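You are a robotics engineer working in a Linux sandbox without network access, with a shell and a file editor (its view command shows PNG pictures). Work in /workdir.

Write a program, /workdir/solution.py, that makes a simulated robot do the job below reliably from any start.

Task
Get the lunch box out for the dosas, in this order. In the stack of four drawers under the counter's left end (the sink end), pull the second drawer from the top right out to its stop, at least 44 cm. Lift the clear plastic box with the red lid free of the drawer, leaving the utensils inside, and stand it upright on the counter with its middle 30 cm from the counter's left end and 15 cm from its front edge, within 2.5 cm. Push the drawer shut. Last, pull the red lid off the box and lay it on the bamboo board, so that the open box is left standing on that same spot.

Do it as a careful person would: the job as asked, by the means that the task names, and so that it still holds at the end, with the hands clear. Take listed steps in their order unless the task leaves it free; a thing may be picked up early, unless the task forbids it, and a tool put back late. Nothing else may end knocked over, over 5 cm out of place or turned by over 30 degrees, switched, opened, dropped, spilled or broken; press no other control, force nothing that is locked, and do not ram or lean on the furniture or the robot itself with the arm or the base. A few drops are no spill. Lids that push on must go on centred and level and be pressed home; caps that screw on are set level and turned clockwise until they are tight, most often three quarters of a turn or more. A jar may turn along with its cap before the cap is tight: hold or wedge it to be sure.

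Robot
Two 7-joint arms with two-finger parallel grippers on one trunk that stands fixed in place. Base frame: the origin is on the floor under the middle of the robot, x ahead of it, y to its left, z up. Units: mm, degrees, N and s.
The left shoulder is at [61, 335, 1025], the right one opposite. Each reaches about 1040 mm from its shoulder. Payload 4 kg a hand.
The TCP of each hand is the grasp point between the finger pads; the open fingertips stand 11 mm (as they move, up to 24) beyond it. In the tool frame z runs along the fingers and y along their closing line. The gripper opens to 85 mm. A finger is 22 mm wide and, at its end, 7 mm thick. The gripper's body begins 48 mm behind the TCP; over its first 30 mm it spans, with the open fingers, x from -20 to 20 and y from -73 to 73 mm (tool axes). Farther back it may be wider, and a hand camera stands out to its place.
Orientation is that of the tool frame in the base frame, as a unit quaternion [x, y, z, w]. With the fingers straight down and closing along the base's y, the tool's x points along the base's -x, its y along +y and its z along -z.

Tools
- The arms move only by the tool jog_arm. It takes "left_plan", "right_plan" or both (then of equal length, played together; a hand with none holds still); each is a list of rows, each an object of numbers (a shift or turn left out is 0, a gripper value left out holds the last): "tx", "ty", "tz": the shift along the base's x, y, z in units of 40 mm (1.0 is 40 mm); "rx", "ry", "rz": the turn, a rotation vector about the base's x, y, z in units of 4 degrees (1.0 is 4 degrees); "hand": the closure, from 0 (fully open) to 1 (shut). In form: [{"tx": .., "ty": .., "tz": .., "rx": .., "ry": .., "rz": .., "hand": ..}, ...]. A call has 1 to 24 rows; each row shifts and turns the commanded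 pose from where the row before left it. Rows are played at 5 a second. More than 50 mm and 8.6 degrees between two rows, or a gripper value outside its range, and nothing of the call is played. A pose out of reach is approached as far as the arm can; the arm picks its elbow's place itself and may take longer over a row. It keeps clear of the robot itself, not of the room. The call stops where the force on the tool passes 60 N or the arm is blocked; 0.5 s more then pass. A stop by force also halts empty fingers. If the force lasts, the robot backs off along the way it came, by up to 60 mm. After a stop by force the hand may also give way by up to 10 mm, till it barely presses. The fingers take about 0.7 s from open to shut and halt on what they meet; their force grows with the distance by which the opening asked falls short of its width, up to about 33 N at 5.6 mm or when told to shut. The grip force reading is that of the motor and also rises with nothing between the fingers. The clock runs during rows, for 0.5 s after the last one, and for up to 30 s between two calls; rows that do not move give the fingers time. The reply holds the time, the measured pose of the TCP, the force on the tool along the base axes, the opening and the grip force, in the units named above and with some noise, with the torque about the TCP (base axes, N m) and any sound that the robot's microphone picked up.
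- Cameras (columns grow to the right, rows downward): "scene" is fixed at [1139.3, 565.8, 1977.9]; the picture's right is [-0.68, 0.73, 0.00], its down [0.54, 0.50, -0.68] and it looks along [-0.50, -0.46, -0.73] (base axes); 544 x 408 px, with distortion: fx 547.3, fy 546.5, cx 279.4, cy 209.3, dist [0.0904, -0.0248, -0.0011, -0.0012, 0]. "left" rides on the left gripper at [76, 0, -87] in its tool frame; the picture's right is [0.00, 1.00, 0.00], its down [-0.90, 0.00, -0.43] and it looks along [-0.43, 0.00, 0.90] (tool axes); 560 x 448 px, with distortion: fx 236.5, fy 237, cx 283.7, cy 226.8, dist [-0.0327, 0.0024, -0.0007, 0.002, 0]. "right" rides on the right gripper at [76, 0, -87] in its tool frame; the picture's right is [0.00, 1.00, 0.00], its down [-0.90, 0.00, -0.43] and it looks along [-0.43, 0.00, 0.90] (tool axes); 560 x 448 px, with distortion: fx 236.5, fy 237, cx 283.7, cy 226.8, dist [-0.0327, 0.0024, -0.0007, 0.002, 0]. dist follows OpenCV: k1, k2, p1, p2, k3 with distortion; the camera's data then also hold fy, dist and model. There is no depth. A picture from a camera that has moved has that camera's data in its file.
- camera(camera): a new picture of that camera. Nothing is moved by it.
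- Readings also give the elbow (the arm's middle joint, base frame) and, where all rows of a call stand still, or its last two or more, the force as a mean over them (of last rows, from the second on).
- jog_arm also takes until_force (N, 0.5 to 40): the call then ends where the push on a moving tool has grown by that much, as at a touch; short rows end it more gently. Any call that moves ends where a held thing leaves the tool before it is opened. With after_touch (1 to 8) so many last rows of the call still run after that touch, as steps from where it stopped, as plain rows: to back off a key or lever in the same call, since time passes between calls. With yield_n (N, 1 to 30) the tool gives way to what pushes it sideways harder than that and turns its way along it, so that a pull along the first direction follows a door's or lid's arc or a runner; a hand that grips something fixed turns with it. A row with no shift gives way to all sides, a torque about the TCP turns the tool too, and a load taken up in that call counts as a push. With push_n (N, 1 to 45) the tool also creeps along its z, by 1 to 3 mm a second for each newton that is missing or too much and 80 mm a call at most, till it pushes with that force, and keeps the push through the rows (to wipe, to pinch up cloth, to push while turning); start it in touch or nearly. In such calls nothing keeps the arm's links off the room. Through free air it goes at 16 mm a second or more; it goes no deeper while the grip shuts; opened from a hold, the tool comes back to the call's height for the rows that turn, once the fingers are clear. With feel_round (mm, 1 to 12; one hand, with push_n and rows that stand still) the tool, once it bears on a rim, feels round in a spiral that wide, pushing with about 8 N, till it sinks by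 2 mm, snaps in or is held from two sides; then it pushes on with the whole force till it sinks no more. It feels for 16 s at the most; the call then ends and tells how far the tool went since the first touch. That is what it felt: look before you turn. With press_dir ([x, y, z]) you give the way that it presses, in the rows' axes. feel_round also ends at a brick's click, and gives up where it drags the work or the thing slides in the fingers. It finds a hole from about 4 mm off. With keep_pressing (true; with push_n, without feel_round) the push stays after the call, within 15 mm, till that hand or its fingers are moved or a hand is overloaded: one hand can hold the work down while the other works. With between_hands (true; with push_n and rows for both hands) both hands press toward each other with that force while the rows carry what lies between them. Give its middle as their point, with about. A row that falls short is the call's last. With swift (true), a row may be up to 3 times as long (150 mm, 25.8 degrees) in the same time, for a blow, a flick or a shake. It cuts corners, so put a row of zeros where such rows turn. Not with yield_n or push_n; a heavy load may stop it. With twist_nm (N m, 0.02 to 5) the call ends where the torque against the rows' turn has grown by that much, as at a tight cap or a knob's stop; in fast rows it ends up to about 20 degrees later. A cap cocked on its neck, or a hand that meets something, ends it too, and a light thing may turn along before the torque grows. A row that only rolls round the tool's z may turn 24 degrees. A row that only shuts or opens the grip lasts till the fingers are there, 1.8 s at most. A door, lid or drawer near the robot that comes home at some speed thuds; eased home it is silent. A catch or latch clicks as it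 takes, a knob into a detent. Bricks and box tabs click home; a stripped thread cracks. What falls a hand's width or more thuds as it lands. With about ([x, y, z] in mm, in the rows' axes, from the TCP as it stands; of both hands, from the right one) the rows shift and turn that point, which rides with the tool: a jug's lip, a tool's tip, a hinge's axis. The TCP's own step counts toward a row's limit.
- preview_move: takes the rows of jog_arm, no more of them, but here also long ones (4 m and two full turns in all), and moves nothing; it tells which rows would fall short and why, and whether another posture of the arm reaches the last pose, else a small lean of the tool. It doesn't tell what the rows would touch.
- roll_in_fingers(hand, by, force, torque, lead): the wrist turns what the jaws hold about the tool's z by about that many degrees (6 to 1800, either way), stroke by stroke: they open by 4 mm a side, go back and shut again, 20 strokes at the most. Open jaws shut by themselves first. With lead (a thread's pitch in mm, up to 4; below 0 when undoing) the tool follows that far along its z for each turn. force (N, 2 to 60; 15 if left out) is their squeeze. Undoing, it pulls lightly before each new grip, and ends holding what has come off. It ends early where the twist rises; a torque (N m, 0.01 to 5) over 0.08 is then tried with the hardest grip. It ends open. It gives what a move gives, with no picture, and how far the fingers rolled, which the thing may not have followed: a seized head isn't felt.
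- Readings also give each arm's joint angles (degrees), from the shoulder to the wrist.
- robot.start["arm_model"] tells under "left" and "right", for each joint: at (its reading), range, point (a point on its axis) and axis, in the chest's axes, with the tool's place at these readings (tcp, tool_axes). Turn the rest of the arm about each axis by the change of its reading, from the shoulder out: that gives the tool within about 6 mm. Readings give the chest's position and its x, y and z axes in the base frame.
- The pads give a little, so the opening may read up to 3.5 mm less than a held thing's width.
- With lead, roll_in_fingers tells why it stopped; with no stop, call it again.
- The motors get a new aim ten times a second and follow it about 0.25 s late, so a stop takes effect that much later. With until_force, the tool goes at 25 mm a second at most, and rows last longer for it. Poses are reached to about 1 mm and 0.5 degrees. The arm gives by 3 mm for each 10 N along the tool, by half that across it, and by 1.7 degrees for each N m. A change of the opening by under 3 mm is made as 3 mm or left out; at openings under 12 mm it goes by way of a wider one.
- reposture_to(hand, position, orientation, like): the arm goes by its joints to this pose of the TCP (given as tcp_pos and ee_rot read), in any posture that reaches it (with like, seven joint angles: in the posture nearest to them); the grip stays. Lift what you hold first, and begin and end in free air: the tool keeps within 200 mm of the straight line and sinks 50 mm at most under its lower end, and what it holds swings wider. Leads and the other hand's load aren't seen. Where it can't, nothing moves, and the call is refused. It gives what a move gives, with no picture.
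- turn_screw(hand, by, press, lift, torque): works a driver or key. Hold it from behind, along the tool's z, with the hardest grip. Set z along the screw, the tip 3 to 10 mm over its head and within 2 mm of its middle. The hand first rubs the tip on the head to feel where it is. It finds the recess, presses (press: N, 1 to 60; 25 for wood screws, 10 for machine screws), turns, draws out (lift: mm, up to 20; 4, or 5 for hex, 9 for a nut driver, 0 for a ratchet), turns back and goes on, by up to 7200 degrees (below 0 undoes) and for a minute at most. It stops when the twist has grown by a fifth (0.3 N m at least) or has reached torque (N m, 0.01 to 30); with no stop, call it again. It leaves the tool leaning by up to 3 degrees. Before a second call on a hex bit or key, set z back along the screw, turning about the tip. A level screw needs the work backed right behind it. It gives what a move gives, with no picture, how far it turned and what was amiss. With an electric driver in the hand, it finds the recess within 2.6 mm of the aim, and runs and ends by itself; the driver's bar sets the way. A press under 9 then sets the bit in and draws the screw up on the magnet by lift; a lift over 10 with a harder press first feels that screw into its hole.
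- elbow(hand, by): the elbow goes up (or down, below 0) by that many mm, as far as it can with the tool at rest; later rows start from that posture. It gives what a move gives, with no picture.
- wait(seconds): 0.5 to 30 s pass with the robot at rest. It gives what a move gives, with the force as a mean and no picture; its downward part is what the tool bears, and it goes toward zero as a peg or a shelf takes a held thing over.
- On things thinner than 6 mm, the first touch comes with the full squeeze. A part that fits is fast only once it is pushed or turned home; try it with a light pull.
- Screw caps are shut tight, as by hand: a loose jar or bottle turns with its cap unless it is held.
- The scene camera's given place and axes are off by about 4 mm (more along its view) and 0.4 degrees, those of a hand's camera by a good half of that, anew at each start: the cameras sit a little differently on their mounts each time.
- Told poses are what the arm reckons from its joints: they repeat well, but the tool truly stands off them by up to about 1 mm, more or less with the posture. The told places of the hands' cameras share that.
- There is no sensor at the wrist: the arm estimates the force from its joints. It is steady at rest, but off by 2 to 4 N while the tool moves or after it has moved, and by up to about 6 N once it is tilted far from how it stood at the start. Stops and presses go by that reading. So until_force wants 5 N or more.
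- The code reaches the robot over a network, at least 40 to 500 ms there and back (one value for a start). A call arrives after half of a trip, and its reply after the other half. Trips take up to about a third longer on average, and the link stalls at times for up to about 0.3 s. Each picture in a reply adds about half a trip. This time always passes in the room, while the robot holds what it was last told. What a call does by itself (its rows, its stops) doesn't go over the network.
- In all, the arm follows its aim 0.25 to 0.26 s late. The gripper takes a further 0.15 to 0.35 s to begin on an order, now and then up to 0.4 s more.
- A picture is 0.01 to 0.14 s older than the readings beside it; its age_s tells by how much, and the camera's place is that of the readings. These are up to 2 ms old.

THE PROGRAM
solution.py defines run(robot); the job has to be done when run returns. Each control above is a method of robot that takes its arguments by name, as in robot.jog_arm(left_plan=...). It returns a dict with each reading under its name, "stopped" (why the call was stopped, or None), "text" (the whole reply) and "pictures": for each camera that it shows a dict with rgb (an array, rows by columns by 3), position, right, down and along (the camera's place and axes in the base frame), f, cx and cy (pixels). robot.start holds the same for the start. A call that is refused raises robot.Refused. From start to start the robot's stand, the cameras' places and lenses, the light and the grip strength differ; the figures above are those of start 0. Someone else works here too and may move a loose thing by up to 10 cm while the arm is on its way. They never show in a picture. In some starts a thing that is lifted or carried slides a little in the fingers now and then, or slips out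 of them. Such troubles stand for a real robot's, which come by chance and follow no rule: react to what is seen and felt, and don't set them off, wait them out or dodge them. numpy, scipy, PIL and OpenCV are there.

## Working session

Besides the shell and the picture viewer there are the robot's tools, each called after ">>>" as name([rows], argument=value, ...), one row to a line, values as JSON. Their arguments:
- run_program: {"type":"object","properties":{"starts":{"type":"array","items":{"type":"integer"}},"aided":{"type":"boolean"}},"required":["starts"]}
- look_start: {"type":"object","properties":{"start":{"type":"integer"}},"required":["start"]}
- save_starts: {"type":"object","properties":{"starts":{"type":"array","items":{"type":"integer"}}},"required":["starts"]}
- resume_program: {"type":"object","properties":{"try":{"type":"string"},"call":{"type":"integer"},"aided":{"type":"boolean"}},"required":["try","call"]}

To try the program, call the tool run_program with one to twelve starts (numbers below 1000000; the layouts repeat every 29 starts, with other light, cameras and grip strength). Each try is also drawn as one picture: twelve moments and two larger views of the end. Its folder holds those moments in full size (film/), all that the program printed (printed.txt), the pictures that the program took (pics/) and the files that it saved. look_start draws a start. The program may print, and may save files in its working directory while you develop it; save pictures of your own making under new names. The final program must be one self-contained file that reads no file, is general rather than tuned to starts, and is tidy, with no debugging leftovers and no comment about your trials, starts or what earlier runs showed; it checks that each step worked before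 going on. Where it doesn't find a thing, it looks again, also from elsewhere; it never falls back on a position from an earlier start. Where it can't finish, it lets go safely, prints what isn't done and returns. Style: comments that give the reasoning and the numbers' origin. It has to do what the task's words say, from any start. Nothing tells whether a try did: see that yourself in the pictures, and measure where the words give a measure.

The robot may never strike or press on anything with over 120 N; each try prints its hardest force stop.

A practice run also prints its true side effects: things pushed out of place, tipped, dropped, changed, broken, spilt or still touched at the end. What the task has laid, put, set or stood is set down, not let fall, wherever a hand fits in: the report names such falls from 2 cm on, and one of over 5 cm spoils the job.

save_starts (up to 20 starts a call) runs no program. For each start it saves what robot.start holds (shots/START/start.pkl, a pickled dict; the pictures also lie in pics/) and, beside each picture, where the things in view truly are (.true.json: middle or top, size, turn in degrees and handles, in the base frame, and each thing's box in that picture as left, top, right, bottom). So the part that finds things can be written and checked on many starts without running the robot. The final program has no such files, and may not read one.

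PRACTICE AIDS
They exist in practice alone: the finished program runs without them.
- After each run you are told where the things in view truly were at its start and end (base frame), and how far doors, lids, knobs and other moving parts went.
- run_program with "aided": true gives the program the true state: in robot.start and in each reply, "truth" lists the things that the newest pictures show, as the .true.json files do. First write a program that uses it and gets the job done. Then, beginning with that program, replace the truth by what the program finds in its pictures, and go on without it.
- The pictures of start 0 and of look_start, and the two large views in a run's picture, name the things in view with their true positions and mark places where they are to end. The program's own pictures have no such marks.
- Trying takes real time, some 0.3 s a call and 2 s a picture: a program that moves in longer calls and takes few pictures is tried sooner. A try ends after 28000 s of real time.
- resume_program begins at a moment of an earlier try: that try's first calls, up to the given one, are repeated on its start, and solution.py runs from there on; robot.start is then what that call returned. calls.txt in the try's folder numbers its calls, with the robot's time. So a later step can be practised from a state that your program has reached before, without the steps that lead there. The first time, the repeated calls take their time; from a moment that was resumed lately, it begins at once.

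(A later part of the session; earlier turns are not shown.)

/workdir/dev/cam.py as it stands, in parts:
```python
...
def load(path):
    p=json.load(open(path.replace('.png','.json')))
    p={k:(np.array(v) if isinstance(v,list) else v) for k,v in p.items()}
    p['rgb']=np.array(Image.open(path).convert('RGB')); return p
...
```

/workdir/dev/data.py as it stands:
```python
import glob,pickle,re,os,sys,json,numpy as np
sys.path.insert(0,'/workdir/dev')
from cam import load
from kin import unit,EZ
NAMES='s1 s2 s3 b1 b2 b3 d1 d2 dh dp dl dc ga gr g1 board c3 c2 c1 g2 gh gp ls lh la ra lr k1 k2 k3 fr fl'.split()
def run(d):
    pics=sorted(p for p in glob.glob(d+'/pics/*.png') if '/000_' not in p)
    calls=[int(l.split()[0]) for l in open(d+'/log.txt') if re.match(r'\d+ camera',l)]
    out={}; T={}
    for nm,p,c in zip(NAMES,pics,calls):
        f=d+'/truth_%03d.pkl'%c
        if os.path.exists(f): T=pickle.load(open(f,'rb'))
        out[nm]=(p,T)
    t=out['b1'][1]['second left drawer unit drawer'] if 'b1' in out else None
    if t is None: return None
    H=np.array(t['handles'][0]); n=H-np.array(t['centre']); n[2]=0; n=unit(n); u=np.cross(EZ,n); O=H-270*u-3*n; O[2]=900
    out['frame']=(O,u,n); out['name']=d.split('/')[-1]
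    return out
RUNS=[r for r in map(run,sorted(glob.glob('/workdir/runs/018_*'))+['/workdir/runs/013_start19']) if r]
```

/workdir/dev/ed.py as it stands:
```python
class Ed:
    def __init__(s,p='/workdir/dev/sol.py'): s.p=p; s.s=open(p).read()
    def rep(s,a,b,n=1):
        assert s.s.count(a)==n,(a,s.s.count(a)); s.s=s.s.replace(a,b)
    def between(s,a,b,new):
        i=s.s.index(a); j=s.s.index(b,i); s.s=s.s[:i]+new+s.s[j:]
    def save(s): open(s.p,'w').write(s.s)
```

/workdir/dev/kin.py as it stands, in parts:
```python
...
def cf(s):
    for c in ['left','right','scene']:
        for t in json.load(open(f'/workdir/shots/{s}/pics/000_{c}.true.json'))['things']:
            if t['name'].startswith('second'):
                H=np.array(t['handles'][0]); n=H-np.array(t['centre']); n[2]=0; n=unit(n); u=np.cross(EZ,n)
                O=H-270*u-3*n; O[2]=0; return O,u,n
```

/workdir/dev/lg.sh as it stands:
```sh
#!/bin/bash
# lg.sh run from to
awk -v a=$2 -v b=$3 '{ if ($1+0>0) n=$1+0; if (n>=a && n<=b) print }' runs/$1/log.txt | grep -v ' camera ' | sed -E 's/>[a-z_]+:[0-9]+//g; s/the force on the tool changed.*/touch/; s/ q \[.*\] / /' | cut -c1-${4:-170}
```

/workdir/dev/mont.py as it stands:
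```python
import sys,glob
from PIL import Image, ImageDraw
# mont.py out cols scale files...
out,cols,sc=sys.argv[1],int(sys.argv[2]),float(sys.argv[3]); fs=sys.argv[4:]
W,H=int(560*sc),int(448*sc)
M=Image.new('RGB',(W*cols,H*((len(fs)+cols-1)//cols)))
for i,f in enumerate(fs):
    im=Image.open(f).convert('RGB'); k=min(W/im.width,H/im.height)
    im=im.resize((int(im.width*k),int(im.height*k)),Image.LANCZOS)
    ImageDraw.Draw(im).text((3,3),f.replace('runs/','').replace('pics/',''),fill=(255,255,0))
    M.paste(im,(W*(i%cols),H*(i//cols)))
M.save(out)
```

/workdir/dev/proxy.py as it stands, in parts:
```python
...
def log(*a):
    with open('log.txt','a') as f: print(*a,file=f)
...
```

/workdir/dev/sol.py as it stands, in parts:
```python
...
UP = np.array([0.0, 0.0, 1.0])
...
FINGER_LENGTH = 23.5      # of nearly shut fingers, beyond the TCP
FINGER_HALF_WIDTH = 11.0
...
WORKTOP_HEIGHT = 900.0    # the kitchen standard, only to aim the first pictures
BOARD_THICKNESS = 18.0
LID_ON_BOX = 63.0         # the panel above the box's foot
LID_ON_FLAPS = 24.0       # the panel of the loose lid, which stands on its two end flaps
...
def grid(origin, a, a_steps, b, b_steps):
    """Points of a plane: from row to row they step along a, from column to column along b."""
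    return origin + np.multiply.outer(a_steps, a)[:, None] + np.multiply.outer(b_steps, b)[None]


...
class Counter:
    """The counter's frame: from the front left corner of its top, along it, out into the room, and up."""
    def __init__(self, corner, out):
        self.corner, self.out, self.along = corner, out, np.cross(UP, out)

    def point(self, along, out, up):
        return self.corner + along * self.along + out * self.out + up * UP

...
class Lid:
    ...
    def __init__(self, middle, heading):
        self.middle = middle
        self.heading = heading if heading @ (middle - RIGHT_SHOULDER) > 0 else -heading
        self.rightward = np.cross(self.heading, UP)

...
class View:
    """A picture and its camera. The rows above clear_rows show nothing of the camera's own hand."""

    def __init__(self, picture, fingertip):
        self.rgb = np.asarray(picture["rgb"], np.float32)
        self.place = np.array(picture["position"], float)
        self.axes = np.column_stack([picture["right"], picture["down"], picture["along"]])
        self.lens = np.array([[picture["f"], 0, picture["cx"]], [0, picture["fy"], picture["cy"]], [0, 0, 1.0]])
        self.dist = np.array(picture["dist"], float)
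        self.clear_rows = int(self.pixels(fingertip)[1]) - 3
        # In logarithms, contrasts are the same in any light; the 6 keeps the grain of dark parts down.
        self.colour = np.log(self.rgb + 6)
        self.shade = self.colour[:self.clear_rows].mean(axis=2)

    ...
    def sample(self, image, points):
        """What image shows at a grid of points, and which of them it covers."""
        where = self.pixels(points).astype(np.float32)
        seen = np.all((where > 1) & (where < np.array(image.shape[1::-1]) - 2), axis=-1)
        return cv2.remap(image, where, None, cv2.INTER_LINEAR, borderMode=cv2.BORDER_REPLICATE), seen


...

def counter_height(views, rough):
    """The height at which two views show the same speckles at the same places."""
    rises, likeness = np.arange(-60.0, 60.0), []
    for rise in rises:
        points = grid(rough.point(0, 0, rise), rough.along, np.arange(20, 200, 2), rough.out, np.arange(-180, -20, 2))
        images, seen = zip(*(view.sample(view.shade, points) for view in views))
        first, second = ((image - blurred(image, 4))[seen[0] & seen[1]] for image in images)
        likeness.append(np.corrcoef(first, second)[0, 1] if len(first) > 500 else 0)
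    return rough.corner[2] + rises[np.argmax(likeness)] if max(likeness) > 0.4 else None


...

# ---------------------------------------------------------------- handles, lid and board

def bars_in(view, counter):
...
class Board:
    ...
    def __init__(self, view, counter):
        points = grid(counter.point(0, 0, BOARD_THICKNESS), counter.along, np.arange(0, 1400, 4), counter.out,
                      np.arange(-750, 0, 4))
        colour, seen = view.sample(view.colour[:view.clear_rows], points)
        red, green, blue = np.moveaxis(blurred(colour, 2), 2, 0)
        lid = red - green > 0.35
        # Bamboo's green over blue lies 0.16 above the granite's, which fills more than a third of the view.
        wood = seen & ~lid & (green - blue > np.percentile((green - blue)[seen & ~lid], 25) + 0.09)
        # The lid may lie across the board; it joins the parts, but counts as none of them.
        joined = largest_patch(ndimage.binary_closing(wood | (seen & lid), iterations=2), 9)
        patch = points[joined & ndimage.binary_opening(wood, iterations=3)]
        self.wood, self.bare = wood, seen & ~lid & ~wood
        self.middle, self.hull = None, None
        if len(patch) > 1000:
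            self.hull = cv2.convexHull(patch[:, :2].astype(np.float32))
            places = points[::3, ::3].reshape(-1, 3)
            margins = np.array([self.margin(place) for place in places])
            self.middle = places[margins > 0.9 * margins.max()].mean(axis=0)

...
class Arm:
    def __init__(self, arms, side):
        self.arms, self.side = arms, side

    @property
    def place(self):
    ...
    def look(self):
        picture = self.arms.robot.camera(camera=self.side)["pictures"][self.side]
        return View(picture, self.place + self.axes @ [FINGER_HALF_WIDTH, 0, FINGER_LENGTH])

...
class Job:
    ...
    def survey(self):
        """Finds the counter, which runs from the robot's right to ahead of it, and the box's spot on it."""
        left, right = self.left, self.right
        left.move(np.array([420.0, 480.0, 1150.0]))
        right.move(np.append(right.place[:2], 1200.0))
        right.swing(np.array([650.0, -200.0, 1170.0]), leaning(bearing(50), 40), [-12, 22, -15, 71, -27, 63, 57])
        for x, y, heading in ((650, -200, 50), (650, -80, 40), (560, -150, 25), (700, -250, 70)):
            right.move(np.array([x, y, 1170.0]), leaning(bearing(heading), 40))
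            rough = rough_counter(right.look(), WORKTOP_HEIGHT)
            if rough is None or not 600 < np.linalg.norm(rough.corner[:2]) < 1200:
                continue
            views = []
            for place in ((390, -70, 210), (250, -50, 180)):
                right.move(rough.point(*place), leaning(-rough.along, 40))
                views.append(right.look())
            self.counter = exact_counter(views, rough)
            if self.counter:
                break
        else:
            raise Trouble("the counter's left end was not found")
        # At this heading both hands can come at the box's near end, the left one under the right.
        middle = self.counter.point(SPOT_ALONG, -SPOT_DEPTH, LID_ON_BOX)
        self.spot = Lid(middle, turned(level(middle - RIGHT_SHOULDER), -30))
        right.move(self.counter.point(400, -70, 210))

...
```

>>> run_program(starts=[51,301,302,303,304,305,306,307,308,309])

```text
start 51: the program ran to its end; ended at 192 s after 94 calls; force stops 0; side effects: none; picture: runs/032_start51/film.png
truly, at the start (base frame, mm): second left drawer unit drawer middle [908.0, -177.0, 636.0], slid to 0.0 (shut 0.0, open 475.0); counter front strip top [286.0, -594.0, 900.0], turned -138.0 degrees
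truly, at the end (base frame, mm): second left drawer unit drawer middle [908.0, -177.0, 636.0], slid to 0.0 (shut 0.0, open 475.0); food box middle [824.0, -142.0, 930.0], turned 164.0 degrees; counter front strip top [286.0, -594.0, 900.0], turned -138.0 degrees; lid middle [698.0, -615.0, 936.0], turned 157.0 degrees; water jug middle [920.0, -339.0, 972.0], turned 62.0 degrees; bamboo board middle [706.0, -614.0, 909.0], turned -138.0 degrees; top left drawer unit drawer middle [908.0, -177.0, 780.0], slid to 0.0 (shut 0.0, open 475.0)
truly, parts that move: second left drawer unit drawer slides from 0 (shut) to 475 (open) mm: 0 at the start, 0 to 475 on the way, 0 at the end; kitchen scale tare button slides from 0 (shut) to 2 (open) mm: -0 at the start, -0 to -0 on the way, -0 at the end; top left drawer unit drawer slides from 0 (shut) to 475 (open) mm: 0 at the start, 0 to 0 on the way, 0 at the end; third left drawer unit drawer slides from 0 (shut) to 475 (open) mm: 0 at the start, 0 to 0 on the way, 0 at the end; left pan cupboard door turns from 0 (shut) to 108 (open) degrees: 0 at the start, 0 to 0 on the way, 0 at the end
Done: the open box stands on its spot, the drawer is shut and the lid lies on the board.
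spot [ 821. -137.]

start 301: the program ran to its end; ended at 166 s after 93 calls; force stops 0; side effects: none; picture: runs/032_start301/film.png
truly, at the start (base frame, mm): second left drawer unit drawer middle [826.0, -100.0, 636.0], slid to 0.0 (shut 0.0, open 475.0); counter front strip top [255.0, -584.0, 900.0], turned -131.0 degrees
truly, at the end (base frame, mm): second left drawer unit drawer middle [826.0, -100.0, 636.0], slid to 0.2 (shut 0.0, open 475.0); food box middle [735.0, -69.0, 930.0], turned 171.0 degrees; counter front strip top [255.0, -584.0, 900.0], turned -131.0 degrees; lid middle [676.0, -551.0, 936.0], turned 160.0 degrees; water jug middle [857.0, -259.0, 972.0], turned 69.0 degrees; bamboo board middle [674.0, -557.0, 909.0], turned -131.0 degrees; top left drawer unit drawer middle [826.0, -100.0, 780.0], slid to 0.0 (shut 0.0, open 475.0)
truly, parts that move: second left drawer unit drawer slides from 0 (shut) to 475 (open) mm: 0 at the start, 0 to 464.3 on the way, 0.2 at the end; kitchen scale tare button slides from 0 (shut) to 2 (open) mm: -0 at the start, -0 to -0 on the way, -0 at the end; top left drawer unit drawer slides from 0 (shut) to 475 (open) mm: 0 at the start, 0 to 0 on the way, 0 at the end; third left drawer unit drawer slides from 0 (shut) to 475 (open) mm: 0 at the start, 0 to 0 on the way, 0 at the end; left pan cupboard door turns from 0 (shut) to 108 (open) degrees: 0 at the start, 0 to 0 on the way, 0 at the end; blender speed dial turns from 0 (shut) to 120 (open) degrees: 0 at the start, 0 to 0 on the way, 0 at the end; dial turns from 0 (shut) to 355 (open) degrees: 0 at the start, 0 to 0 on the way, 0 at the end
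Done: the open box stands on its spot, the drawer is shut and the lid lies on the board.
spot [730. -66.]

start 302: the program ran to its end; ended at 196 s after 93 calls; force stops 0; side effects: none; picture: runs/032_start302/film.png
truly, at the start (base frame, mm): second left drawer unit drawer middle [838.0, -236.0, 636.0], slid to 0.0 (shut 0.0, open 475.0); counter front strip top [202.0, -630.0, 900.0], turned -140.0 degrees
truly, at the end (base frame, mm): second left drawer unit drawer middle [838.0, -236.0, 636.0], slid to -0.0 (shut 0.0, open 475.0); food box middle [755.0, -190.0, 930.0], turned 163.0 degrees; counter front strip top [202.0, -630.0, 900.0], turned -140.0 degrees; lid middle [624.0, -657.0, 936.0], turned 150.0 degrees; water jug middle [845.0, -398.0, 972.0], turned 60.0 degrees; bamboo board middle [621.0, -665.0, 909.0], turned -140.0 degrees; top left drawer unit drawer middle [838.0, -236.0, 780.0], slid to 0.0 (shut 0.0, open 475.0)
truly, parts that move: second left drawer unit drawer slides from 0 (shut) to 475 (open) mm: 0 at the start, 0 to 475 on the way, -0 at the end; kitchen scale tare button slides from 0 (shut) to 2 (open) mm: -0 at the start, -0 to -0 on the way, -0 at the end; top left drawer unit drawer slides from 0 (shut) to 475 (open) mm: 0 at the start, 0 to 0 on the way, 0 at the end; third left drawer unit drawer slides from 0 (shut) to 475 (open) mm: 0 at the start, 0 to 0 on the way, 0 at the end; left pan cupboard door turns from 0 (shut) to 108 (open) degrees: 0 at the start, 0 to 0 on the way, 0 at the end
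Done: the open box stands on its spot, the drawer is shut and the lid lies on the board.
spot [ 750. -190.]

start 303: the program ran to its end; ended at 180 s after 94 calls; force stops 0; side effects: none; picture: runs/032_start303/film.png
truly, at the start (base frame, mm): second left drawer unit drawer middle [881.0, -91.0, 636.0], slid to 0.0 (shut 0.0, open 475.0); counter front strip top [306.0, -571.0, 900.0], turned -131.0 degrees
truly, at the end (base frame, mm): second left drawer unit drawer middle [881.0, -91.0, 636.0], slid to 0.2 (shut 0.0, open 475.0); food box middle [792.0, -59.0, 930.0], turned 171.0 degrees; counter front strip top [306.0, -571.0, 900.0], turned -131.0 degrees; water jug middle [910.0, -250.0, 972.0], turned 69.0 degrees; lid middle [725.0, -545.0, 936.0], turned 163.0 degrees; bamboo board middle [725.0, -546.0, 909.0], turned -131.0 degrees; top left drawer unit drawer middle [881.0, -91.0, 780.0], slid to 0.0 (shut 0.0, open 475.0)
truly, parts that move: second left drawer unit drawer slides from 0 (shut) to 475 (open) mm: 0 at the start, 0 to 474.9 on the way, 0.2 at the end; kitchen scale tare button slides from 0 (shut) to 2 (open) mm: -0 at the start, -0 to -0 on the way, -0 at the end; top left drawer unit drawer slides from 0 (shut) to 475 (open) mm: 0 at the start, 0 to 0 on the way, 0 at the end; third left drawer unit drawer slides from 0 (shut) to 475 (open) mm: 0 at the start, 0 to 0 on the way, 0 at the end; left pan cupboard door turns from 0 (shut) to 108 (open) degrees: 0 at the start, 0 to 0 on the way, 0 at the end; blender speed dial turns from 0 (shut) to 120 (open) degrees: 0 at the start, 0 to 0 on the way, 0 at the end; dial turns from 0 (shut) to 355 (open) degrees: 0 at the start, 0 to 0 on the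 way, 0 at the end
Done: the open box stands on its spot, the drawer is shut and the lid lies on the board.
spot [788. -58.]

start 304: the program ran to its end; ended at 175 s after 94 calls; force stops 0; side effects: none; picture: runs/032_start304/film.png
truly, at the start (base frame, mm): second left drawer unit drawer middle [850.0, -60.0, 636.0], slid to 0.0 (shut 0.0, open 475.0); counter front strip top [264.0, -526.0, 900.0], turned -133.0 degrees
truly, at the end (base frame, mm): second left drawer unit drawer middle [850.0, -60.0, 636.0], slid to 0.2 (shut 0.0, open 475.0); food box middle [763.0, -24.0, 930.0], turned 174.0 degrees; counter front strip top [264.0, -526.0, 900.0], turned -133.0 degrees; lid middle [685.0, -508.0, 936.0], turned 164.0 degrees; water jug middle [876.0, -220.0, 972.0], turned 67.0 degrees; bamboo board middle [684.0, -512.0, 909.0], turned -133.0 degrees; top left drawer unit drawer middle [850.0, -60.0, 780.0], slid to 0.0 (shut 0.0, open 475.0)
truly, parts that move: second left drawer unit drawer slides from 0 (shut) to 475 (open) mm: 0 at the start, 0 to 475 on the way, 0.2 at the end; kitchen scale tare button slides from 0 (shut) to 2 (open) mm: -0 at the start, -0 to -0 on the way, -0 at the end; top left drawer unit drawer slides from 0 (shut) to 475 (open) mm: 0 at the start, 0 to 0 on the way, 0 at the end; third left drawer unit drawer slides from 0 (shut) to 475 (open) mm: 0 at the start, 0 to 0 on the way, 0 at the end; left pan cupboard door turns from 0 (shut) to 108 (open) degrees: 0 at the start, 0 to 0 on the way, 0 at the end
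Done: the open box stands on its spot, the drawer is shut and the lid lies on the board.
spot [758. -24.]

start 305: the program ran to its end; ended at 191 s after 93 calls; force stops 0; side effects: none; picture: runs/032_start305/film.png
truly, at the start (base frame, mm): second left drawer unit drawer middle [879.0, -226.0, 636.0], slid to 0.0 (shut 0.0, open 475.0); counter front strip top [240.0, -616.0, 900.0], turned -140.0 degrees; bamboo board middle [659.0, -654.0, 909.0], turned -140.0 degrees
truly, at the end (base frame, mm): second left drawer unit drawer middle [879.0, -226.0, 636.0], slid to 0.1 (shut 0.0, open 475.0); food box middle [796.0, -181.0, 930.0], turned 162.0 degrees; counter front strip top [240.0, -616.0, 900.0], turned -140.0 degrees; lid middle [662.0, -650.0, 936.0], turned 152.0 degrees; water jug middle [885.0, -388.0, 972.0], turned 60.0 degrees; bamboo board middle [659.0, -654.0, 909.0], turned -140.0 degrees; top left drawer unit drawer middle [879.0, -226.0, 780.0], slid to 0.0 (shut 0.0, open 475.0)
truly, parts that move: second left drawer unit drawer slides from 0 (shut) to 475 (open) mm: 0 at the start, 0 to 475 on the way, 0.1 at the end; kitchen scale tare button slides from 0 (shut) to 2 (open) mm: -0 at the start, -0 to -0 on the way, -0 at the end; top left drawer unit drawer slides from 0 (shut) to 475 (open) mm: 0 at the start, 0 to 0 on the way, 0 at the end; third left drawer unit drawer slides from 0 (shut) to 475 (open) mm: 0 at the start, 0 to 0 on the way, 0 at the end; left pan cupboard door turns from 0 (shut) to 108 (open) degrees: 0 at the start, 0 to 0 on the way, 0 at the end; dial turns from 0 (shut) to 355 (open) degrees: 0 at the start, 0 to 0 on the way, 0 at the end
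Done: the open box stands on its spot, the drawer is shut and the lid lies on the board.
spot [ 792. -180.]

start 306: the program ran to its end; ended at 164 s after 93 calls; force stops 0; side effects: none; picture: runs/032_start306/film.png
truly, at the start (base frame, mm): second left drawer unit drawer middle [831.0, -224.0, 636.0], slid to 0.0 (shut 0.0, open 475.0); counter front strip top [199.0, -626.0, 900.0], turned -139.0 degrees
truly, at the end (base frame, mm): second left drawer unit drawer middle [831.0, -224.0, 636.0], slid to 0.0 (shut 0.0, open 475.0); food box middle [746.0, -178.0, 930.0], turned 163.0 degrees; counter front strip top [199.0, -626.0, 900.0], turned -139.0 degrees; water jug middle [839.0, -386.0, 972.0], turned 61.0 degrees; lid middle [620.0, -652.0, 936.0], turned 150.0 degrees; bamboo board middle [618.0, -656.0, 909.0], turned -139.0 degrees; top left drawer unit drawer middle [831.0, -224.0, 780.0], slid to 0.0 (shut 0.0, open 475.0)
truly, parts that move: second left drawer unit drawer slides from 0 (shut) to 475 (open) mm: 0 at the start, 0 to 475 on the way, 0 at the end; kitchen scale tare button slides from 0 (shut) to 2 (open) mm: -0 at the start, -0 to -0 on the way, -0 at the end; top left drawer unit drawer slides from 0 (shut) to 475 (open) mm: 0 at the start, 0 to 0 on the way, 0 at the end; third left drawer unit drawer slides from 0 (shut) to 475 (open) mm: 0 at the start, 0 to 0 on the way, 0 at the end; left pan cupboard door turns from 0 (shut) to 108 (open) degrees: 0 at the start, 0 to 0 on the way, 0 at the end; dial turns from 0 (shut) to 355 (open) degrees: 0 at the start, 0 to 0 on the way, 0 at the end
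Done: the open box stands on its spot, the drawer is shut and the lid lies on the board.
spot [ 745. -177.]

start 307: the program ran to its end; ended at 169 s after 94 calls; force stops 0; side effects: none; picture: runs/032_start307/film.png
truly, at the start (base frame, mm): second left drawer unit drawer middle [890.0, -29.0, 636.0], slid to 0.0 (shut 0.0, open 475.0); counter front strip top [345.0, -542.0, 900.0], turned -128.0 degrees
truly, at the end (base frame, mm): second left drawer unit drawer middle [890.0, -29.0, 636.0], slid to 0.0 (shut 0.0, open 475.0); food box middle [800.0, 1.0, 930.0], turned 174.0 degrees; counter front strip top [345.0, -542.0, 900.0], turned -128.0 degrees; water jug middle [929.0, -186.0, 972.0], turned 72.0 degrees; lid middle [766.0, -487.0, 936.0], turned 167.0 degrees; bamboo board middle [763.0, -493.0, 909.0], turned -128.0 degrees; top left drawer unit drawer middle [890.0, -29.0, 780.0], slid to 0.0 (shut 0.0, open 475.0)
truly, parts that move: second left drawer unit drawer slides from 0 (shut) to 475 (open) mm: 0 at the start, 0 to 475 on the way, 0 at the end; kitchen scale tare button slides from 0 (shut) to 2 (open) mm: -0 at the start, -0 to -0 on the way, -0 at the end; top left drawer unit drawer slides from 0 (shut) to 475 (open) mm: 0 at the start, 0 to 0 on the way, 0 at the end; third left drawer unit drawer slides from 0 (shut) to 475 (open) mm: 0 at the start, 0 to 0 on the way, 0 at the end; left pan cupboard door turns from 0 (shut) to 108 (open) degrees: 0 at the start, 0 to 0 on the way, 0 at the end
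Done: the open box stands on its spot, the drawer is shut and the lid lies on the board.
spot [793.   1.]

start 308: the program ran to its end; ended at 166 s after 93 calls; force stops 0; side effects: none; picture: runs/032_start308/film.png
truly, at the start (base frame, mm): second left drawer unit drawer middle [831.0, -225.0, 636.0], slid to 0.0 (shut 0.0, open 475.0); counter front strip top [194.0, -618.0, 900.0], turned -140.0 degrees
truly, at the end (base frame, mm): second left drawer unit drawer middle [831.0, -225.0, 636.0], slid to 0.0 (shut 0.0, open 475.0); food box middle [747.0, -179.0, 930.0], turned 162.0 degrees; counter front strip top [194.0, -618.0, 900.0], turned -140.0 degrees; lid middle [613.0, -646.0, 936.0], turned 150.0 degrees; water jug middle [837.0, -387.0, 972.0], turned 60.0 degrees; bamboo board middle [613.0, -654.0, 909.0], turned -140.0 degrees; top left drawer unit drawer middle [831.0, -225.0, 780.0], slid to 0.0 (shut 0.0, open 475.0)
truly, parts that move: second left drawer unit drawer slides from 0 (shut) to 475 (open) mm: 0 at the start, 0 to 475 on the way, 0 at the end; kitchen scale tare button slides from 0 (shut) to 2 (open) mm: -0 at the start, -0 to -0 on the way, -0 at the end; top left drawer unit drawer slides from 0 (shut) to 475 (open) mm: 0 at the start, 0 to 0 on the way, 0 at the end; third left drawer unit drawer slides from 0 (shut) to 475 (open) mm: 0 at the start, 0 to 0 on the way, 0 at the end; left pan cupboard door turns from 0 (shut) to 108 (open) degrees: 0 at the start, 0 to 0 on the way, 0 at the end
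Done: the open box stands on its spot, the drawer is shut and the lid lies on the board.
spot [ 744. -178.]

start 309: the program ran to its end; ended at 184 s after 104 calls; force stops 0; side effects: none; picture: runs/032_start309/film.png
truly, at the start (base frame, mm): second left drawer unit drawer middle [892.0, -211.0, 636.0], slid to 0.0 (shut 0.0, open 475.0)
truly, at the end (base frame, mm): second left drawer unit drawer middle [892.0, -211.0, 636.0], slid to 0.3 (shut 0.0, open 475.0); food box middle [808.0, -167.0, 930.0], turned 164.0 degrees; counter front strip top [244.0, -586.0, 900.0], turned -141.0 degrees
truly, parts that move: second left drawer unit drawer slides from 0 (shut) to 475 (open) mm: 0 at the start, 0 to 475 on the way, 0.3 at the end; kitchen scale tare button slides from 0 (shut) to 2 (open) mm: -0 at the start, -0 to -0 on the way, -0 at the end; top left drawer unit drawer slides from 0 (shut) to 475 (open) mm: 0 at the start, 0 to 0 on the way, 0 at the end; third left drawer unit drawer slides from 0 (shut) to 475 (open) mm: 0 at the start, 0 to 0 on the way, 0 at the end; left pan cupboard door turns from 0 (shut) to 108 (open) degrees: 0 at the start, 0 to 0 on the way, 0 at the end
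Stopped: the bamboo board was not found. Not done: lay the lid on the board.
spot [ 804. -164.]
```

```bash
cd /workdir; dev/lg.sh 032_start309 82 104 130 | cut -c1-100; f=($(ls runs/032_start309/pics/*_right.png)); echo ${f[@]##*/}; n=${#f[@]}; python3 dev/mont.py /tmp/m.png 3 0.8 ${f[7]} ${f[@]:$((n-5))}
```

```text
82 t147 leave_box:738 L [695.6, -133.3, 923.1] F [2.0, -2.9, 0.6] w 85.1 
83 t149 park_left:742 L [555.3, -91.1, 1044.5] F [0.5, -2.2, 0.0] w 85.1 
84 t153 carry:675 R [476.8, -395.6, 1023.0] F [-0.5, -1.7, 1.4] w 12.0 
85 t156 carry:675 R [375.3, -599.2, 1105.8] F [-1.7, -2.5, 0.4] w 12.0 
87 t159 carry:675 R [542.5, -711.2, 998.1] F [-1.5, -1.6, 0.4] w 12.0 
88 t162 set_down:682 R [541.7, -712.1, 968.2] F [-0.1, -1.6, 1.1] w 12.0 {'until_force': 5.0}
      ! ["stopped in row 13 (right hand): touch
89 t164 open_to:462 R [542.4, -711.0, 968.1] F [-0.1, -1.6, 0.7] w 33.6 
90 t165 leave_rim:672 R [541.8, -711.0, 1018.5] F [-0.2, -1.9, 1.3] w 33.6 
91 t165 open_to:462 R [541.7, -711.1, 1018.3] F [-0.4, -1.7, 2.4] w 33.6 
92 t167 lid_from_above:606 R [501.8, -631.8, 1072.2] F [-1.0, -2.6, 1.0] w 33.6 
94 t169 cross_over:627 R [502.0, -632.3, 1181.7] F [-0.7, -3.7, 0.7] w 33.6 
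95 t171 cross_over:628 R [533.7, -313.0, 1180.3] F [-1.4, -2.0, 1.7] w 33.6 
97 t173 cross_over:628 R [393.6, -428.6, 1181.1] F [-0.6, -1.6, 1.1] w 33.6 
99 t175 cross_over:628 R [626.4, -189.1, 1181.3] F [-1.1, -3.6, 2.5] w 33.6 
101 t177 open_to:462 R [626.9, -189.7, 1180.9] F [-0.6, -2.9, 1.8] w 55.7 
102 t180 let_go:855 R [598.7, -154.4, 1234.1] F [-0.7, -3.3, 1.4] w 55.7 {'until_force': 10}
103 t181 open_to:462 L [555.5, -91.2, 1044.1] F [1.4, -1.8, 0.6] w 85.1 
104 t184 let_go:855 L [492.8, -72.9, 1069.4] F [1.2, -1.7, 0.1] w 85.1 {'until_force': 10}
000_right.png 006_right.png 008_right.png 010_right.png 035_right.png 037_right.png 040_right.png 057_right.png 072_right.png 075_right.png 082_right.png 084_right.png 107_right.png 115_right.png 118_right.png 121_right.png 123_right.png
```

View /tmp/m.png

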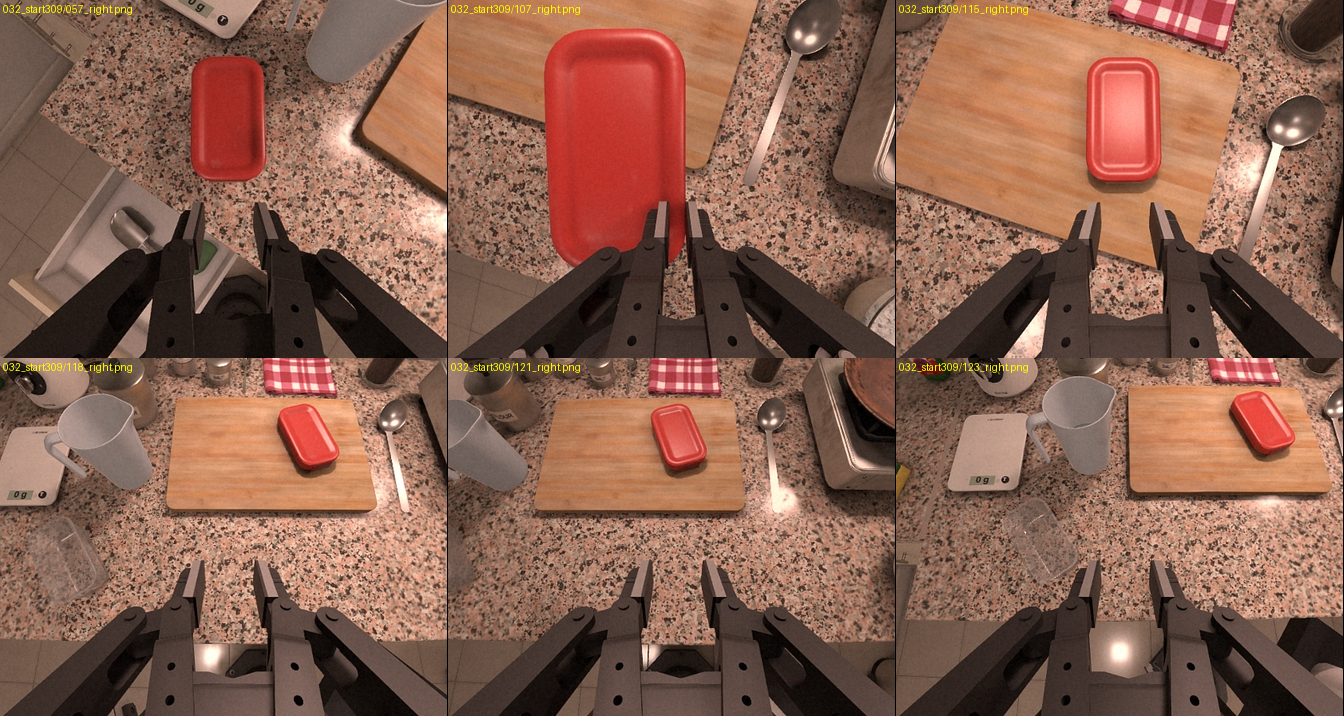

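```bash
cd /workdir; sed -n 1,14p dev/t4.py; cat > dev/col.py <<'E'
import sys,glob,json,re,pickle; sys.path.insert(0,'dev')
import numpy as np, sol
from kin import cf
from PIL import Image
def pic(p):
    j=json.load(open(p[:-4]+'.json')); j['rgb']=np.array(Image.open(p).convert('RGB')); return j
def tip(j):
    R=np.column_stack([j['right'],j['down'],j['along']])
    # tool axes from camera axes
    C=np.array([[0,1,0],[-.903,0,-.43],[-.43,0,.903]]).T
    T=R@C.T
    return np.array(j['position'])+T@(np.array([11,0,23.5])-[76,0,-87])
def counter(s):
    O,u,n=cf(s%29); O=O+12*u; O[2]=900; return sol.Counter(O,n)
def looks(run):
    who=[l.split()[3] for l in open(run+'/log.txt') if ' camera right' in l]
    ps=sorted(glob.glob(run+'/pics/*_right.png'))[1:]
    return list(zip(who,ps))
RUNS=[r for r in sorted(glob.glob('runs/0[23]*_start*')) if r[5:8] in('023','024','026','028','032') or r[5:8]>'032']
if __name__=='__main__':
    rows=[]
    for r in RUNS:
        s=int(r.split('start')[1]); c=counter(s); L=looks(r)
        def mean(p,pts):
            j=pic(p); v=sol.View(j,tip(j)); im,seen=v.sample(v.rgb[:v.clear_rows],pts); m=im[seen].mean(0); return m
        g=mean(L[1][1],sol.grid(c.corner,c.along,np.arange(20,200,2),c.out,np.arange(-180,-20,2)))
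        b=[p for w,p in L if w.startswith('find_board')]
        if not b: continue
        w=mean(b[0],sol.grid(c.point(702,-430,18),c.along,np.arange(-200,200,4),c.out,np.arange(-130,130,4)))
        g2=mean(b[0],sol.grid(c.point(500,-240,0),c.along,np.arange(0,400,4),c.out,np.arange(0,60,2)))
        l=mean(b[0],sol.grid(c.point(290,-150,63),c.along,np.arange(-15,15,2),c.out,np.arange(-25,0,2)))
        f=lambda m:np.log([(m[0]+6)/(m[1]+6),(m[1]+6)/(m[2]+6)])
        rows.append([s,g[1],*f(g),*(f(g2)-f(g)),*(f(w)-f(g)),*(f(l)-f(g))])
    rows=np.array(rows); np.set_printoptions(precision=2,suppress=True,linewidth=150)
    print('start G | granite rg gb | granite2 | wood | lid'); print(len(rows))
    for q in(0,5,50,95,100): print(q,np.nanpercentile(rows,q,axis=0))
    print(rows[rows[:,0]==309])
E
python3 dev/col.py 2>&1 | grep -v Warn
```

```text
import sys,time; sys.path.insert(0,'/workdir/dev')
from data import RUNS; from cam import load
from sol import *
np.set_printoptions(linewidth=200,suppress=True,precision=1)
def V(path):
    p=load(path); R=np.column_stack([p['right'],p['down'],p['along']])
    return View(p,p['position']+R@[0,10.8,127.9])
if __name__=='__main__':
  E={}
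  for r in RUNS[:11]:
    O,u,n=r['frame']; C=Counter(O+12*u,n)
    vs=[V(r[k][0]) for k in('s1','s2','s3')]
    c=exact_counter(vs[1:],rough_counter(vs[0],900))
    row=[C.offsets(c.point(295,-150,0))-[295,-150,0]]
start G | granite rg gb | granite2 | wood | lid
47
0 [51.   85.07  0.03  0.04 -0.04 -0.03  0.04  0.11  0.91 -0.02]
5 [105.8   88.03   0.04   0.06  -0.04  -0.03   0.05   0.12   0.93  -0.02]
50 [135.   101.8    0.08   0.1   -0.02  -0.02   0.07   0.13   0.96  -0.02]
95 [306.7  124.14   0.13   0.13  -0.01  -0.01   0.09   0.15   0.99  -0.01]
100 [309.   137.39   0.28   0.17  -0.    -0.     0.1    0.16   0.99  -0.01]
[[309.    90.52   0.28   0.17  -0.01  -0.01   0.08   0.14   0.99  -0.01]]
```

```bash
cd /workdir; python3 - <<'E'
import sys; sys.path.insert(0,'dev')
from ed import Ed
e=Ed()
e.rep('''    def __init__(self, picture, fingertip):
        self.rgb = np.asarray(picture["rgb"], np.float32)
''','''    def __init__(self, picture, fingertip, gains=1.0):
        self.rgb = (np.asarray(picture["rgb"]) * gains).astype(np.float32)
''')
e.rep('''        self.arms, self.side = arms, side
''','''        self.arms, self.side = arms, side
        self.gains = 1.0  # the white balance of its camera
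''')
e.rep("[FINGER_HALF_WIDTH, 0, FINGER_LENGTH])","[FINGER_HALF_WIDTH, 0, FINGER_LENGTH], self.gains)")
e.rep('''# ---------------------------------------------------------------- handles, lid and board
''','''def white_balance(view, counter):
    """The gains that take the tint of lamps and camera out, by giving the granite its own colour."""
    colours, seen = view.sample(view.rgb[:view.clear_rows], corner_patch(counter))
    gains = GRANITE_COLOUR / colours[seen].mean(axis=0)
    return gains / gains[1]


# ---------------------------------------------------------------- handles, lid and board
''')
e.rep('''def counter_height(views, rough):''','''def corner_patch(counter):
    """Points on the top's front left corner."""
    return grid(counter.corner, counter.along, np.arange(20, 200, 2), counter.out, np.arange(-180, -20, 2))


def counter_height(views, rough):''')
e.rep('''        points = grid(rough.point(0, 0, rise), rough.along, np.arange(20, 200, 2), rough.out, np.arange(-180, -20, 2))
        images, seen = zip(*(view.sample(view.shade, points) for view in views))
''','''        images, seen = zip(*(view.sample(view.shade, corner_patch(rough) + rise * UP) for view in views))
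''')
e.rep('''        # At this heading both hands''','''        right.gains = white_balance(views[0], self.counter)
        # At this heading both hands''')
e.rep('''BOARD_THICKNESS = 18.0
''','''GRANITE_COLOUR = np.array([1.08, 1.0, 0.9])  # its mean red, green and blue in white light
BOARD_THICKNESS = 18.0
''')
e.rep('''        lid = red - green > 0.35
''','''        # Red over green is 1.0 on the lid, and 0.2 at most on bamboo.
        lid = red - green > 0.45
''')
e.rep("lies 0.16 above the granite's","lies 0.15 above the granite's")
e.save()
E
cat dev/sol.py dev/proxy.py > solution.py
```

```text
(no output)
```

>>> save_starts(starts=[309,400,401,402,403,404,405,406,407,408,409,410,411,412,413,414,415,416,417,418])

```text
shots/309: start.pkl, pics/000_scene.true.json, pics/000_right.true.json, pics/000_left.true.json
shots/400: start.pkl, pics/000_scene.true.json, pics/000_right.true.json, pics/000_left.true.json
shots/401: start.pkl, pics/000_scene.true.json, pics/000_right.true.json, pics/000_left.true.json
shots/402: start.pkl, pics/000_scene.true.json, pics/000_right.true.json, pics/000_left.true.json
shots/403: start.pkl, pics/000_scene.true.json, pics/000_right.true.json, pics/000_left.true.json
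shots/404: start.pkl, pics/000_scene.true.json, pics/000_right.true.json, pics/000_left.true.json
shots/405: start.pkl, pics/000_scene.true.json, pics/000_right.true.json, pics/000_left.true.json
shots/406: start.pkl, pics/000_scene.true.json, pics/000_right.true.json, pics/000_left.true.json
shots/407: start.pkl, pics/000_scene.true.json, pics/000_right.true.json, pics/000_left.true.json
shots/408: start.pkl, pics/000_scene.true.json, pics/000_right.true.json, pics/000_left.true.json
shots/409: start.pkl, pics/000_scene.true.json, pics/000_right.true.json, pics/000_left.true.json
shots/410: start.pkl, pics/000_scene.true.json, pics/000_right.true.json, pics/000_left.true.json
shots/411: start.pkl, pics/000_scene.true.json, pics/000_right.true.json, pics/000_left.true.json
shots/412: start.pkl, pics/000_scene.true.json, pics/000_right.true.json, pics/000_left.true.json
shots/413: start.pkl, pics/000_scene.true.json, pics/000_right.true.json, pics/000_left.true.json
shots/414: start.pkl, pics/000_scene.true.json, pics/000_right.true.json, pics/000_left.true.json
shots/415: start.pkl, pics/000_scene.true.json, pics/000_right.true.json, pics/000_left.true.json
shots/416: start.pkl, pics/000_scene.true.json, pics/000_right.true.json, pics/000_left.true.json
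shots/417: start.pkl, pics/000_scene.true.json, pics/000_right.true.json, pics/000_left.true.json
shots/418: start.pkl, pics/000_scene.true.json, pics/000_right.true.json, pics/000_left.true.json
```

>>> save_starts(starts=[419,420,421,422,423,424,425,426,427,428,429,430,431,432,433,434,435,436,437,438])

```text
shots/419: start.pkl, pics/000_scene.true.json, pics/000_right.true.json, pics/000_left.true.json
shots/420: start.pkl, pics/000_scene.true.json, pics/000_right.true.json, pics/000_left.true.json
shots/421: start.pkl, pics/000_scene.true.json, pics/000_right.true.json, pics/000_left.true.json
shots/422: start.pkl, pics/000_scene.true.json, pics/000_right.true.json, pics/000_left.true.json
shots/423: start.pkl, pics/000_scene.true.json, pics/000_right.true.json, pics/000_left.true.json
shots/424: start.pkl, pics/000_scene.true.json, pics/000_right.true.json, pics/000_left.true.json
shots/425: start.pkl, pics/000_scene.true.json, pics/000_right.true.json, pics/000_left.true.json
shots/426: start.pkl, pics/000_scene.true.json, pics/000_right.true.json, pics/000_left.true.json
shots/427: start.pkl, pics/000_scene.true.json, pics/000_right.true.json, pics/000_left.true.json
shots/428: start.pkl, pics/000_scene.true.json, pics/000_right.true.json, pics/000_left.true.json
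shots/429: start.pkl, pics/000_scene.true.json, pics/000_right.true.json, pics/000_left.true.json
shots/430: start.pkl, pics/000_scene.true.json, pics/000_right.true.json, pics/000_left.true.json
shots/431: start.pkl, pics/000_scene.true.json, pics/000_right.true.json, pics/000_left.true.json
shots/432: start.pkl, pics/000_scene.true.json, pics/000_right.true.json, pics/000_left.true.json
shots/433: start.pkl, pics/000_scene.true.json, pics/000_right.true.json, pics/000_left.true.json
shots/434: start.pkl, pics/000_scene.true.json, pics/000_right.true.json, pics/000_left.true.json
shots/435: start.pkl, pics/000_scene.true.json, pics/000_right.true.json, pics/000_left.true.json
shots/436: start.pkl, pics/000_scene.true.json, pics/000_right.true.json, pics/000_left.true.json
shots/437: start.pkl, pics/000_scene.true.json, pics/000_right.true.json, pics/000_left.true.json
shots/438: start.pkl, pics/000_scene.true.json, pics/000_right.true.json, pics/000_left.true.json
```

>>> save_starts(starts=[439,440,441,442,443,444,445,446,447,448,449,450,451,452,453,454,455,456,457,458])

```text
shots/439: start.pkl, pics/000_scene.true.json, pics/000_right.true.json, pics/000_left.true.json
shots/440: start.pkl, pics/000_scene.true.json, pics/000_right.true.json, pics/000_left.true.json
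shots/441: start.pkl, pics/000_scene.true.json, pics/000_right.true.json, pics/000_left.true.json
shots/442: start.pkl, pics/000_scene.true.json, pics/000_right.true.json, pics/000_left.true.json
shots/443: start.pkl, pics/000_scene.true.json, pics/000_right.true.json, pics/000_left.true.json
shots/444: start.pkl, pics/000_scene.true.json, pics/000_right.true.json, pics/000_left.true.json
shots/445: start.pkl, pics/000_scene.true.json, pics/000_right.true.json, pics/000_left.true.json
shots/446: start.pkl, pics/000_scene.true.json, pics/000_right.true.json, pics/000_left.true.json
shots/447: start.pkl, pics/000_scene.true.json, pics/000_right.true.json, pics/000_left.true.json
shots/448: start.pkl, pics/000_scene.true.json, pics/000_right.true.json, pics/000_left.true.json
shots/449: start.pkl, pics/000_scene.true.json, pics/000_right.true.json, pics/000_left.true.json
shots/450: start.pkl, pics/000_scene.true.json, pics/000_right.true.json, pics/000_left.true.json
shots/451: start.pkl, pics/000_scene.true.json, pics/000_right.true.json, pics/000_left.true.json
shots/452: start.pkl, pics/000_scene.true.json, pics/000_right.true.json, pics/000_left.true.json
shots/453: start.pkl, pics/000_scene.true.json, pics/000_right.true.json, pics/000_left.true.json
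shots/454: start.pkl, pics/000_scene.true.json, pics/000_right.true.json, pics/000_left.true.json
shots/455: start.pkl, pics/000_scene.true.json, pics/000_right.true.json, pics/000_left.true.json
shots/456: start.pkl, pics/000_scene.true.json, pics/000_right.true.json, pics/000_left.true.json
shots/457: start.pkl, pics/000_scene.true.json, pics/000_right.true.json, pics/000_left.true.json
shots/458: start.pkl, pics/000_scene.true.json, pics/000_right.true.json, pics/000_left.true.json
```

>>> save_starts(starts=[459,460,461,462,463,464,465,466,467,468,469,470,471,472,473,474,475,476,477,478])

```text
shots/459: start.pkl, pics/000_scene.true.json, pics/000_right.true.json, pics/000_left.true.json
shots/460: start.pkl, pics/000_scene.true.json, pics/000_right.true.json, pics/000_left.true.json
shots/461: start.pkl, pics/000_scene.true.json, pics/000_right.true.json, pics/000_left.true.json
shots/462: start.pkl, pics/000_scene.true.json, pics/000_right.true.json, pics/000_left.true.json
shots/463: start.pkl, pics/000_scene.true.json, pics/000_right.true.json, pics/000_left.true.json
shots/464: start.pkl, pics/000_scene.true.json, pics/000_right.true.json, pics/000_left.true.json
shots/465: start.pkl, pics/000_scene.true.json, pics/000_right.true.json, pics/000_left.true.json
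shots/466: start.pkl, pics/000_scene.true.json, pics/000_right.true.json, pics/000_left.true.json
shots/467: start.pkl, pics/000_scene.true.json, pics/000_right.true.json, pics/000_left.true.json
shots/468: start.pkl, pics/000_scene.true.json, pics/000_right.true.json, pics/000_left.true.json
shots/469: start.pkl, pics/000_scene.true.json, pics/000_right.true.json, pics/000_left.true.json
shots/470: start.pkl, pics/000_scene.true.json, pics/000_right.true.json, pics/000_left.true.json
shots/471: start.pkl, pics/000_scene.true.json, pics/000_right.true.json, pics/000_left.true.json
shots/472: start.pkl, pics/000_scene.true.json, pics/000_right.true.json, pics/000_left.true.json
shots/473: start.pkl, pics/000_scene.true.json, pics/000_right.true.json, pics/000_left.true.json
shots/474: start.pkl, pics/000_scene.true.json, pics/000_right.true.json, pics/000_left.true.json
shots/475: start.pkl, pics/000_scene.true.json, pics/000_right.true.json, pics/000_left.true.json
shots/476: start.pkl, pics/000_scene.true.json, pics/000_right.true.json, pics/000_left.true.json
shots/477: start.pkl, pics/000_scene.true.json, pics/000_right.true.json, pics/000_left.true.json
shots/478: start.pkl, pics/000_scene.true.json, pics/000_right.true.json, pics/000_left.true.json
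```

>>> save_starts(starts=[479,480,481,482,483,484,485,486,487,488,489,490,491,492,493,494,495,496,497,498])

```text
shots/479: start.pkl, pics/000_scene.true.json, pics/000_right.true.json, pics/000_left.true.json
shots/480: start.pkl, pics/000_scene.true.json, pics/000_right.true.json, pics/000_left.true.json
shots/481: start.pkl, pics/000_scene.true.json, pics/000_right.true.json, pics/000_left.true.json
shots/482: start.pkl, pics/000_scene.true.json, pics/000_right.true.json, pics/000_left.true.json
shots/483: start.pkl, pics/000_scene.true.json, pics/000_right.true.json, pics/000_left.true.json
shots/484: start.pkl, pics/000_scene.true.json, pics/000_right.true.json, pics/000_left.true.json
shots/485: start.pkl, pics/000_scene.true.json, pics/000_right.true.json, pics/000_left.true.json
shots/486: start.pkl, pics/000_scene.true.json, pics/000_right.true.json, pics/000_left.true.json
shots/487: start.pkl, pics/000_scene.true.json, pics/000_right.true.json, pics/000_left.true.json
shots/488: start.pkl, pics/000_scene.true.json, pics/000_right.true.json, pics/000_left.true.json
shots/489: start.pkl, pics/000_scene.true.json, pics/000_right.true.json, pics/000_left.true.json
shots/490: start.pkl, pics/000_scene.true.json, pics/000_right.true.json, pics/000_left.true.json
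shots/491: start.pkl, pics/000_scene.true.json, pics/000_right.true.json, pics/000_left.true.json
shots/492: start.pkl, pics/000_scene.true.json, pics/000_right.true.json, pics/000_left.true.json
shots/493: start.pkl, pics/000_scene.true.json, pics/000_right.true.json, pics/000_left.true.json
shots/494: start.pkl, pics/000_scene.true.json, pics/000_right.true.json, pics/000_left.true.json
shots/495: start.pkl, pics/000_scene.true.json, pics/000_right.true.json, pics/000_left.true.json
shots/496: start.pkl, pics/000_scene.true.json, pics/000_right.true.json, pics/000_left.true.json
shots/497: start.pkl, pics/000_scene.true.json, pics/000_right.true.json, pics/000_left.true.json
shots/498: start.pkl, pics/000_scene.true.json, pics/000_right.true.json, pics/000_left.true.json
```

```bash
cd /workdir; cat > dev/camstat.py <<'E'
import glob,pickle,numpy as np,cv2
rows=[]
for f in glob.glob('shots/*/start.pkl'):
    s=int(f.split('/')[1]); d=pickle.load(open(f,'rb')); row=[s]
    for c in('right','left'):
        im=np.asarray(d['pictures'][c]['rgb'],np.float32)
        g=im[330:440,200:360]; m=g.reshape(-1,3).mean(0)
        top=im[:220].mean(2)
        gl=g.mean(2); noise=np.median(np.abs(gl-cv2.GaussianBlur(gl,(0,0),1.5)))*1.48
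        e=im[230:440].mean(2); a=cv2.GaussianBlur(e,(0,0),.8); b=cv2.GaussianBlur(e,(0,0),3)
        gm=lambda x:np.percentile(np.hypot(*np.gradient(x)),99)
        row+=[np.log(m[0]/m[1]),np.log(m[1]/m[2]),np.median(top),noise,gm(a)/gm(b)]
    row+=d['right_tcp_pos']+d['left_tcp_pos']
    rows.append(row)
R=np.array(rows); print(len(R))
names=[c+n for c in 'RL' for n in('rg','gb','bright','noise','sharp')]+[c+n for c in 'RL' for n in 'xyz']
for i,n in enumerate(names):
    o=np.argsort(R[:,i+1]); f=lambda k:'%d:%.2f'%(R[k,0],R[k,i+1])
    print(n.ljust(8),' '.join(map(f,o[:3])),'| med %.2f |'%np.median(R[:,i+1]),' '.join(map(f,o[-3:])))
E
python3 dev/camstat.py
```

```text
152
Rrg      19:-0.02 402:-0.01 458:-0.01 | med 0.07 | 416:0.18 444:0.22 309:0.30
Rgb      475:0.01 21:0.01 1:0.01 | med 0.09 | 309:0.19 33:0.19 444:0.20
Rbright  33:58.67 444:61.33 404:73.33 | med 102.67 | 488:136.67 467:137.67 208:139.33
Rnoise   20:1.13 38:1.21 465:1.21 | med 2.67 | 491:6.29 410:6.37 17:8.41
Rsharp   490:1.93 447:1.97 407:1.97 | med 2.41 | 35:2.73 414:2.81 493:2.84
Lrg      458:-0.02 21:-0.01 467:-0.01 | med 0.06 | 437:0.14 497:0.14 489:0.17
Lgb      1:0.01 411:0.02 475:0.02 | med 0.11 | 39:0.20 465:0.21 421:0.21
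Lbright  454:72.00 435:77.67 441:80.67 | med 104.58 | 447:133.00 427:135.33 26:141.67
Lnoise   19:0.86 428:0.88 16:0.94 | med 1.84 | 452:3.87 489:4.76 423:4.96
Lsharp   33:1.98 490:1.99 6:2.04 | med 2.40 | 489:2.74 422:2.79 463:2.80
Rx       18:314.00 422:320.50 421:324.00 | med 402.70 | 463:455.90 464:456.10 20:459.40
Ry       20:-394.50 435:-334.10 9:-330.50 | med -185.45 | 26:-80.80 410:-74.30 403:-68.40
Rz       471:1072.80 4:1072.80 17:1072.90 | med 1145.00 | 1:1201.40 210:1202.10 18:1203.20
Lx       431:324.00 420:325.10 443:331.00 | med 410.05 | 473:538.30 464:539.10 426:540.70
Ly       203:51.60 426:55.90 422:57.40 | med 146.55 | 410:290.60 468:303.80 207:304.60
Lz       434:1072.70 401:1072.80 205:1072.90 | med 1137.45 | 498:1198.50 439:1199.80 474:1202.10
```

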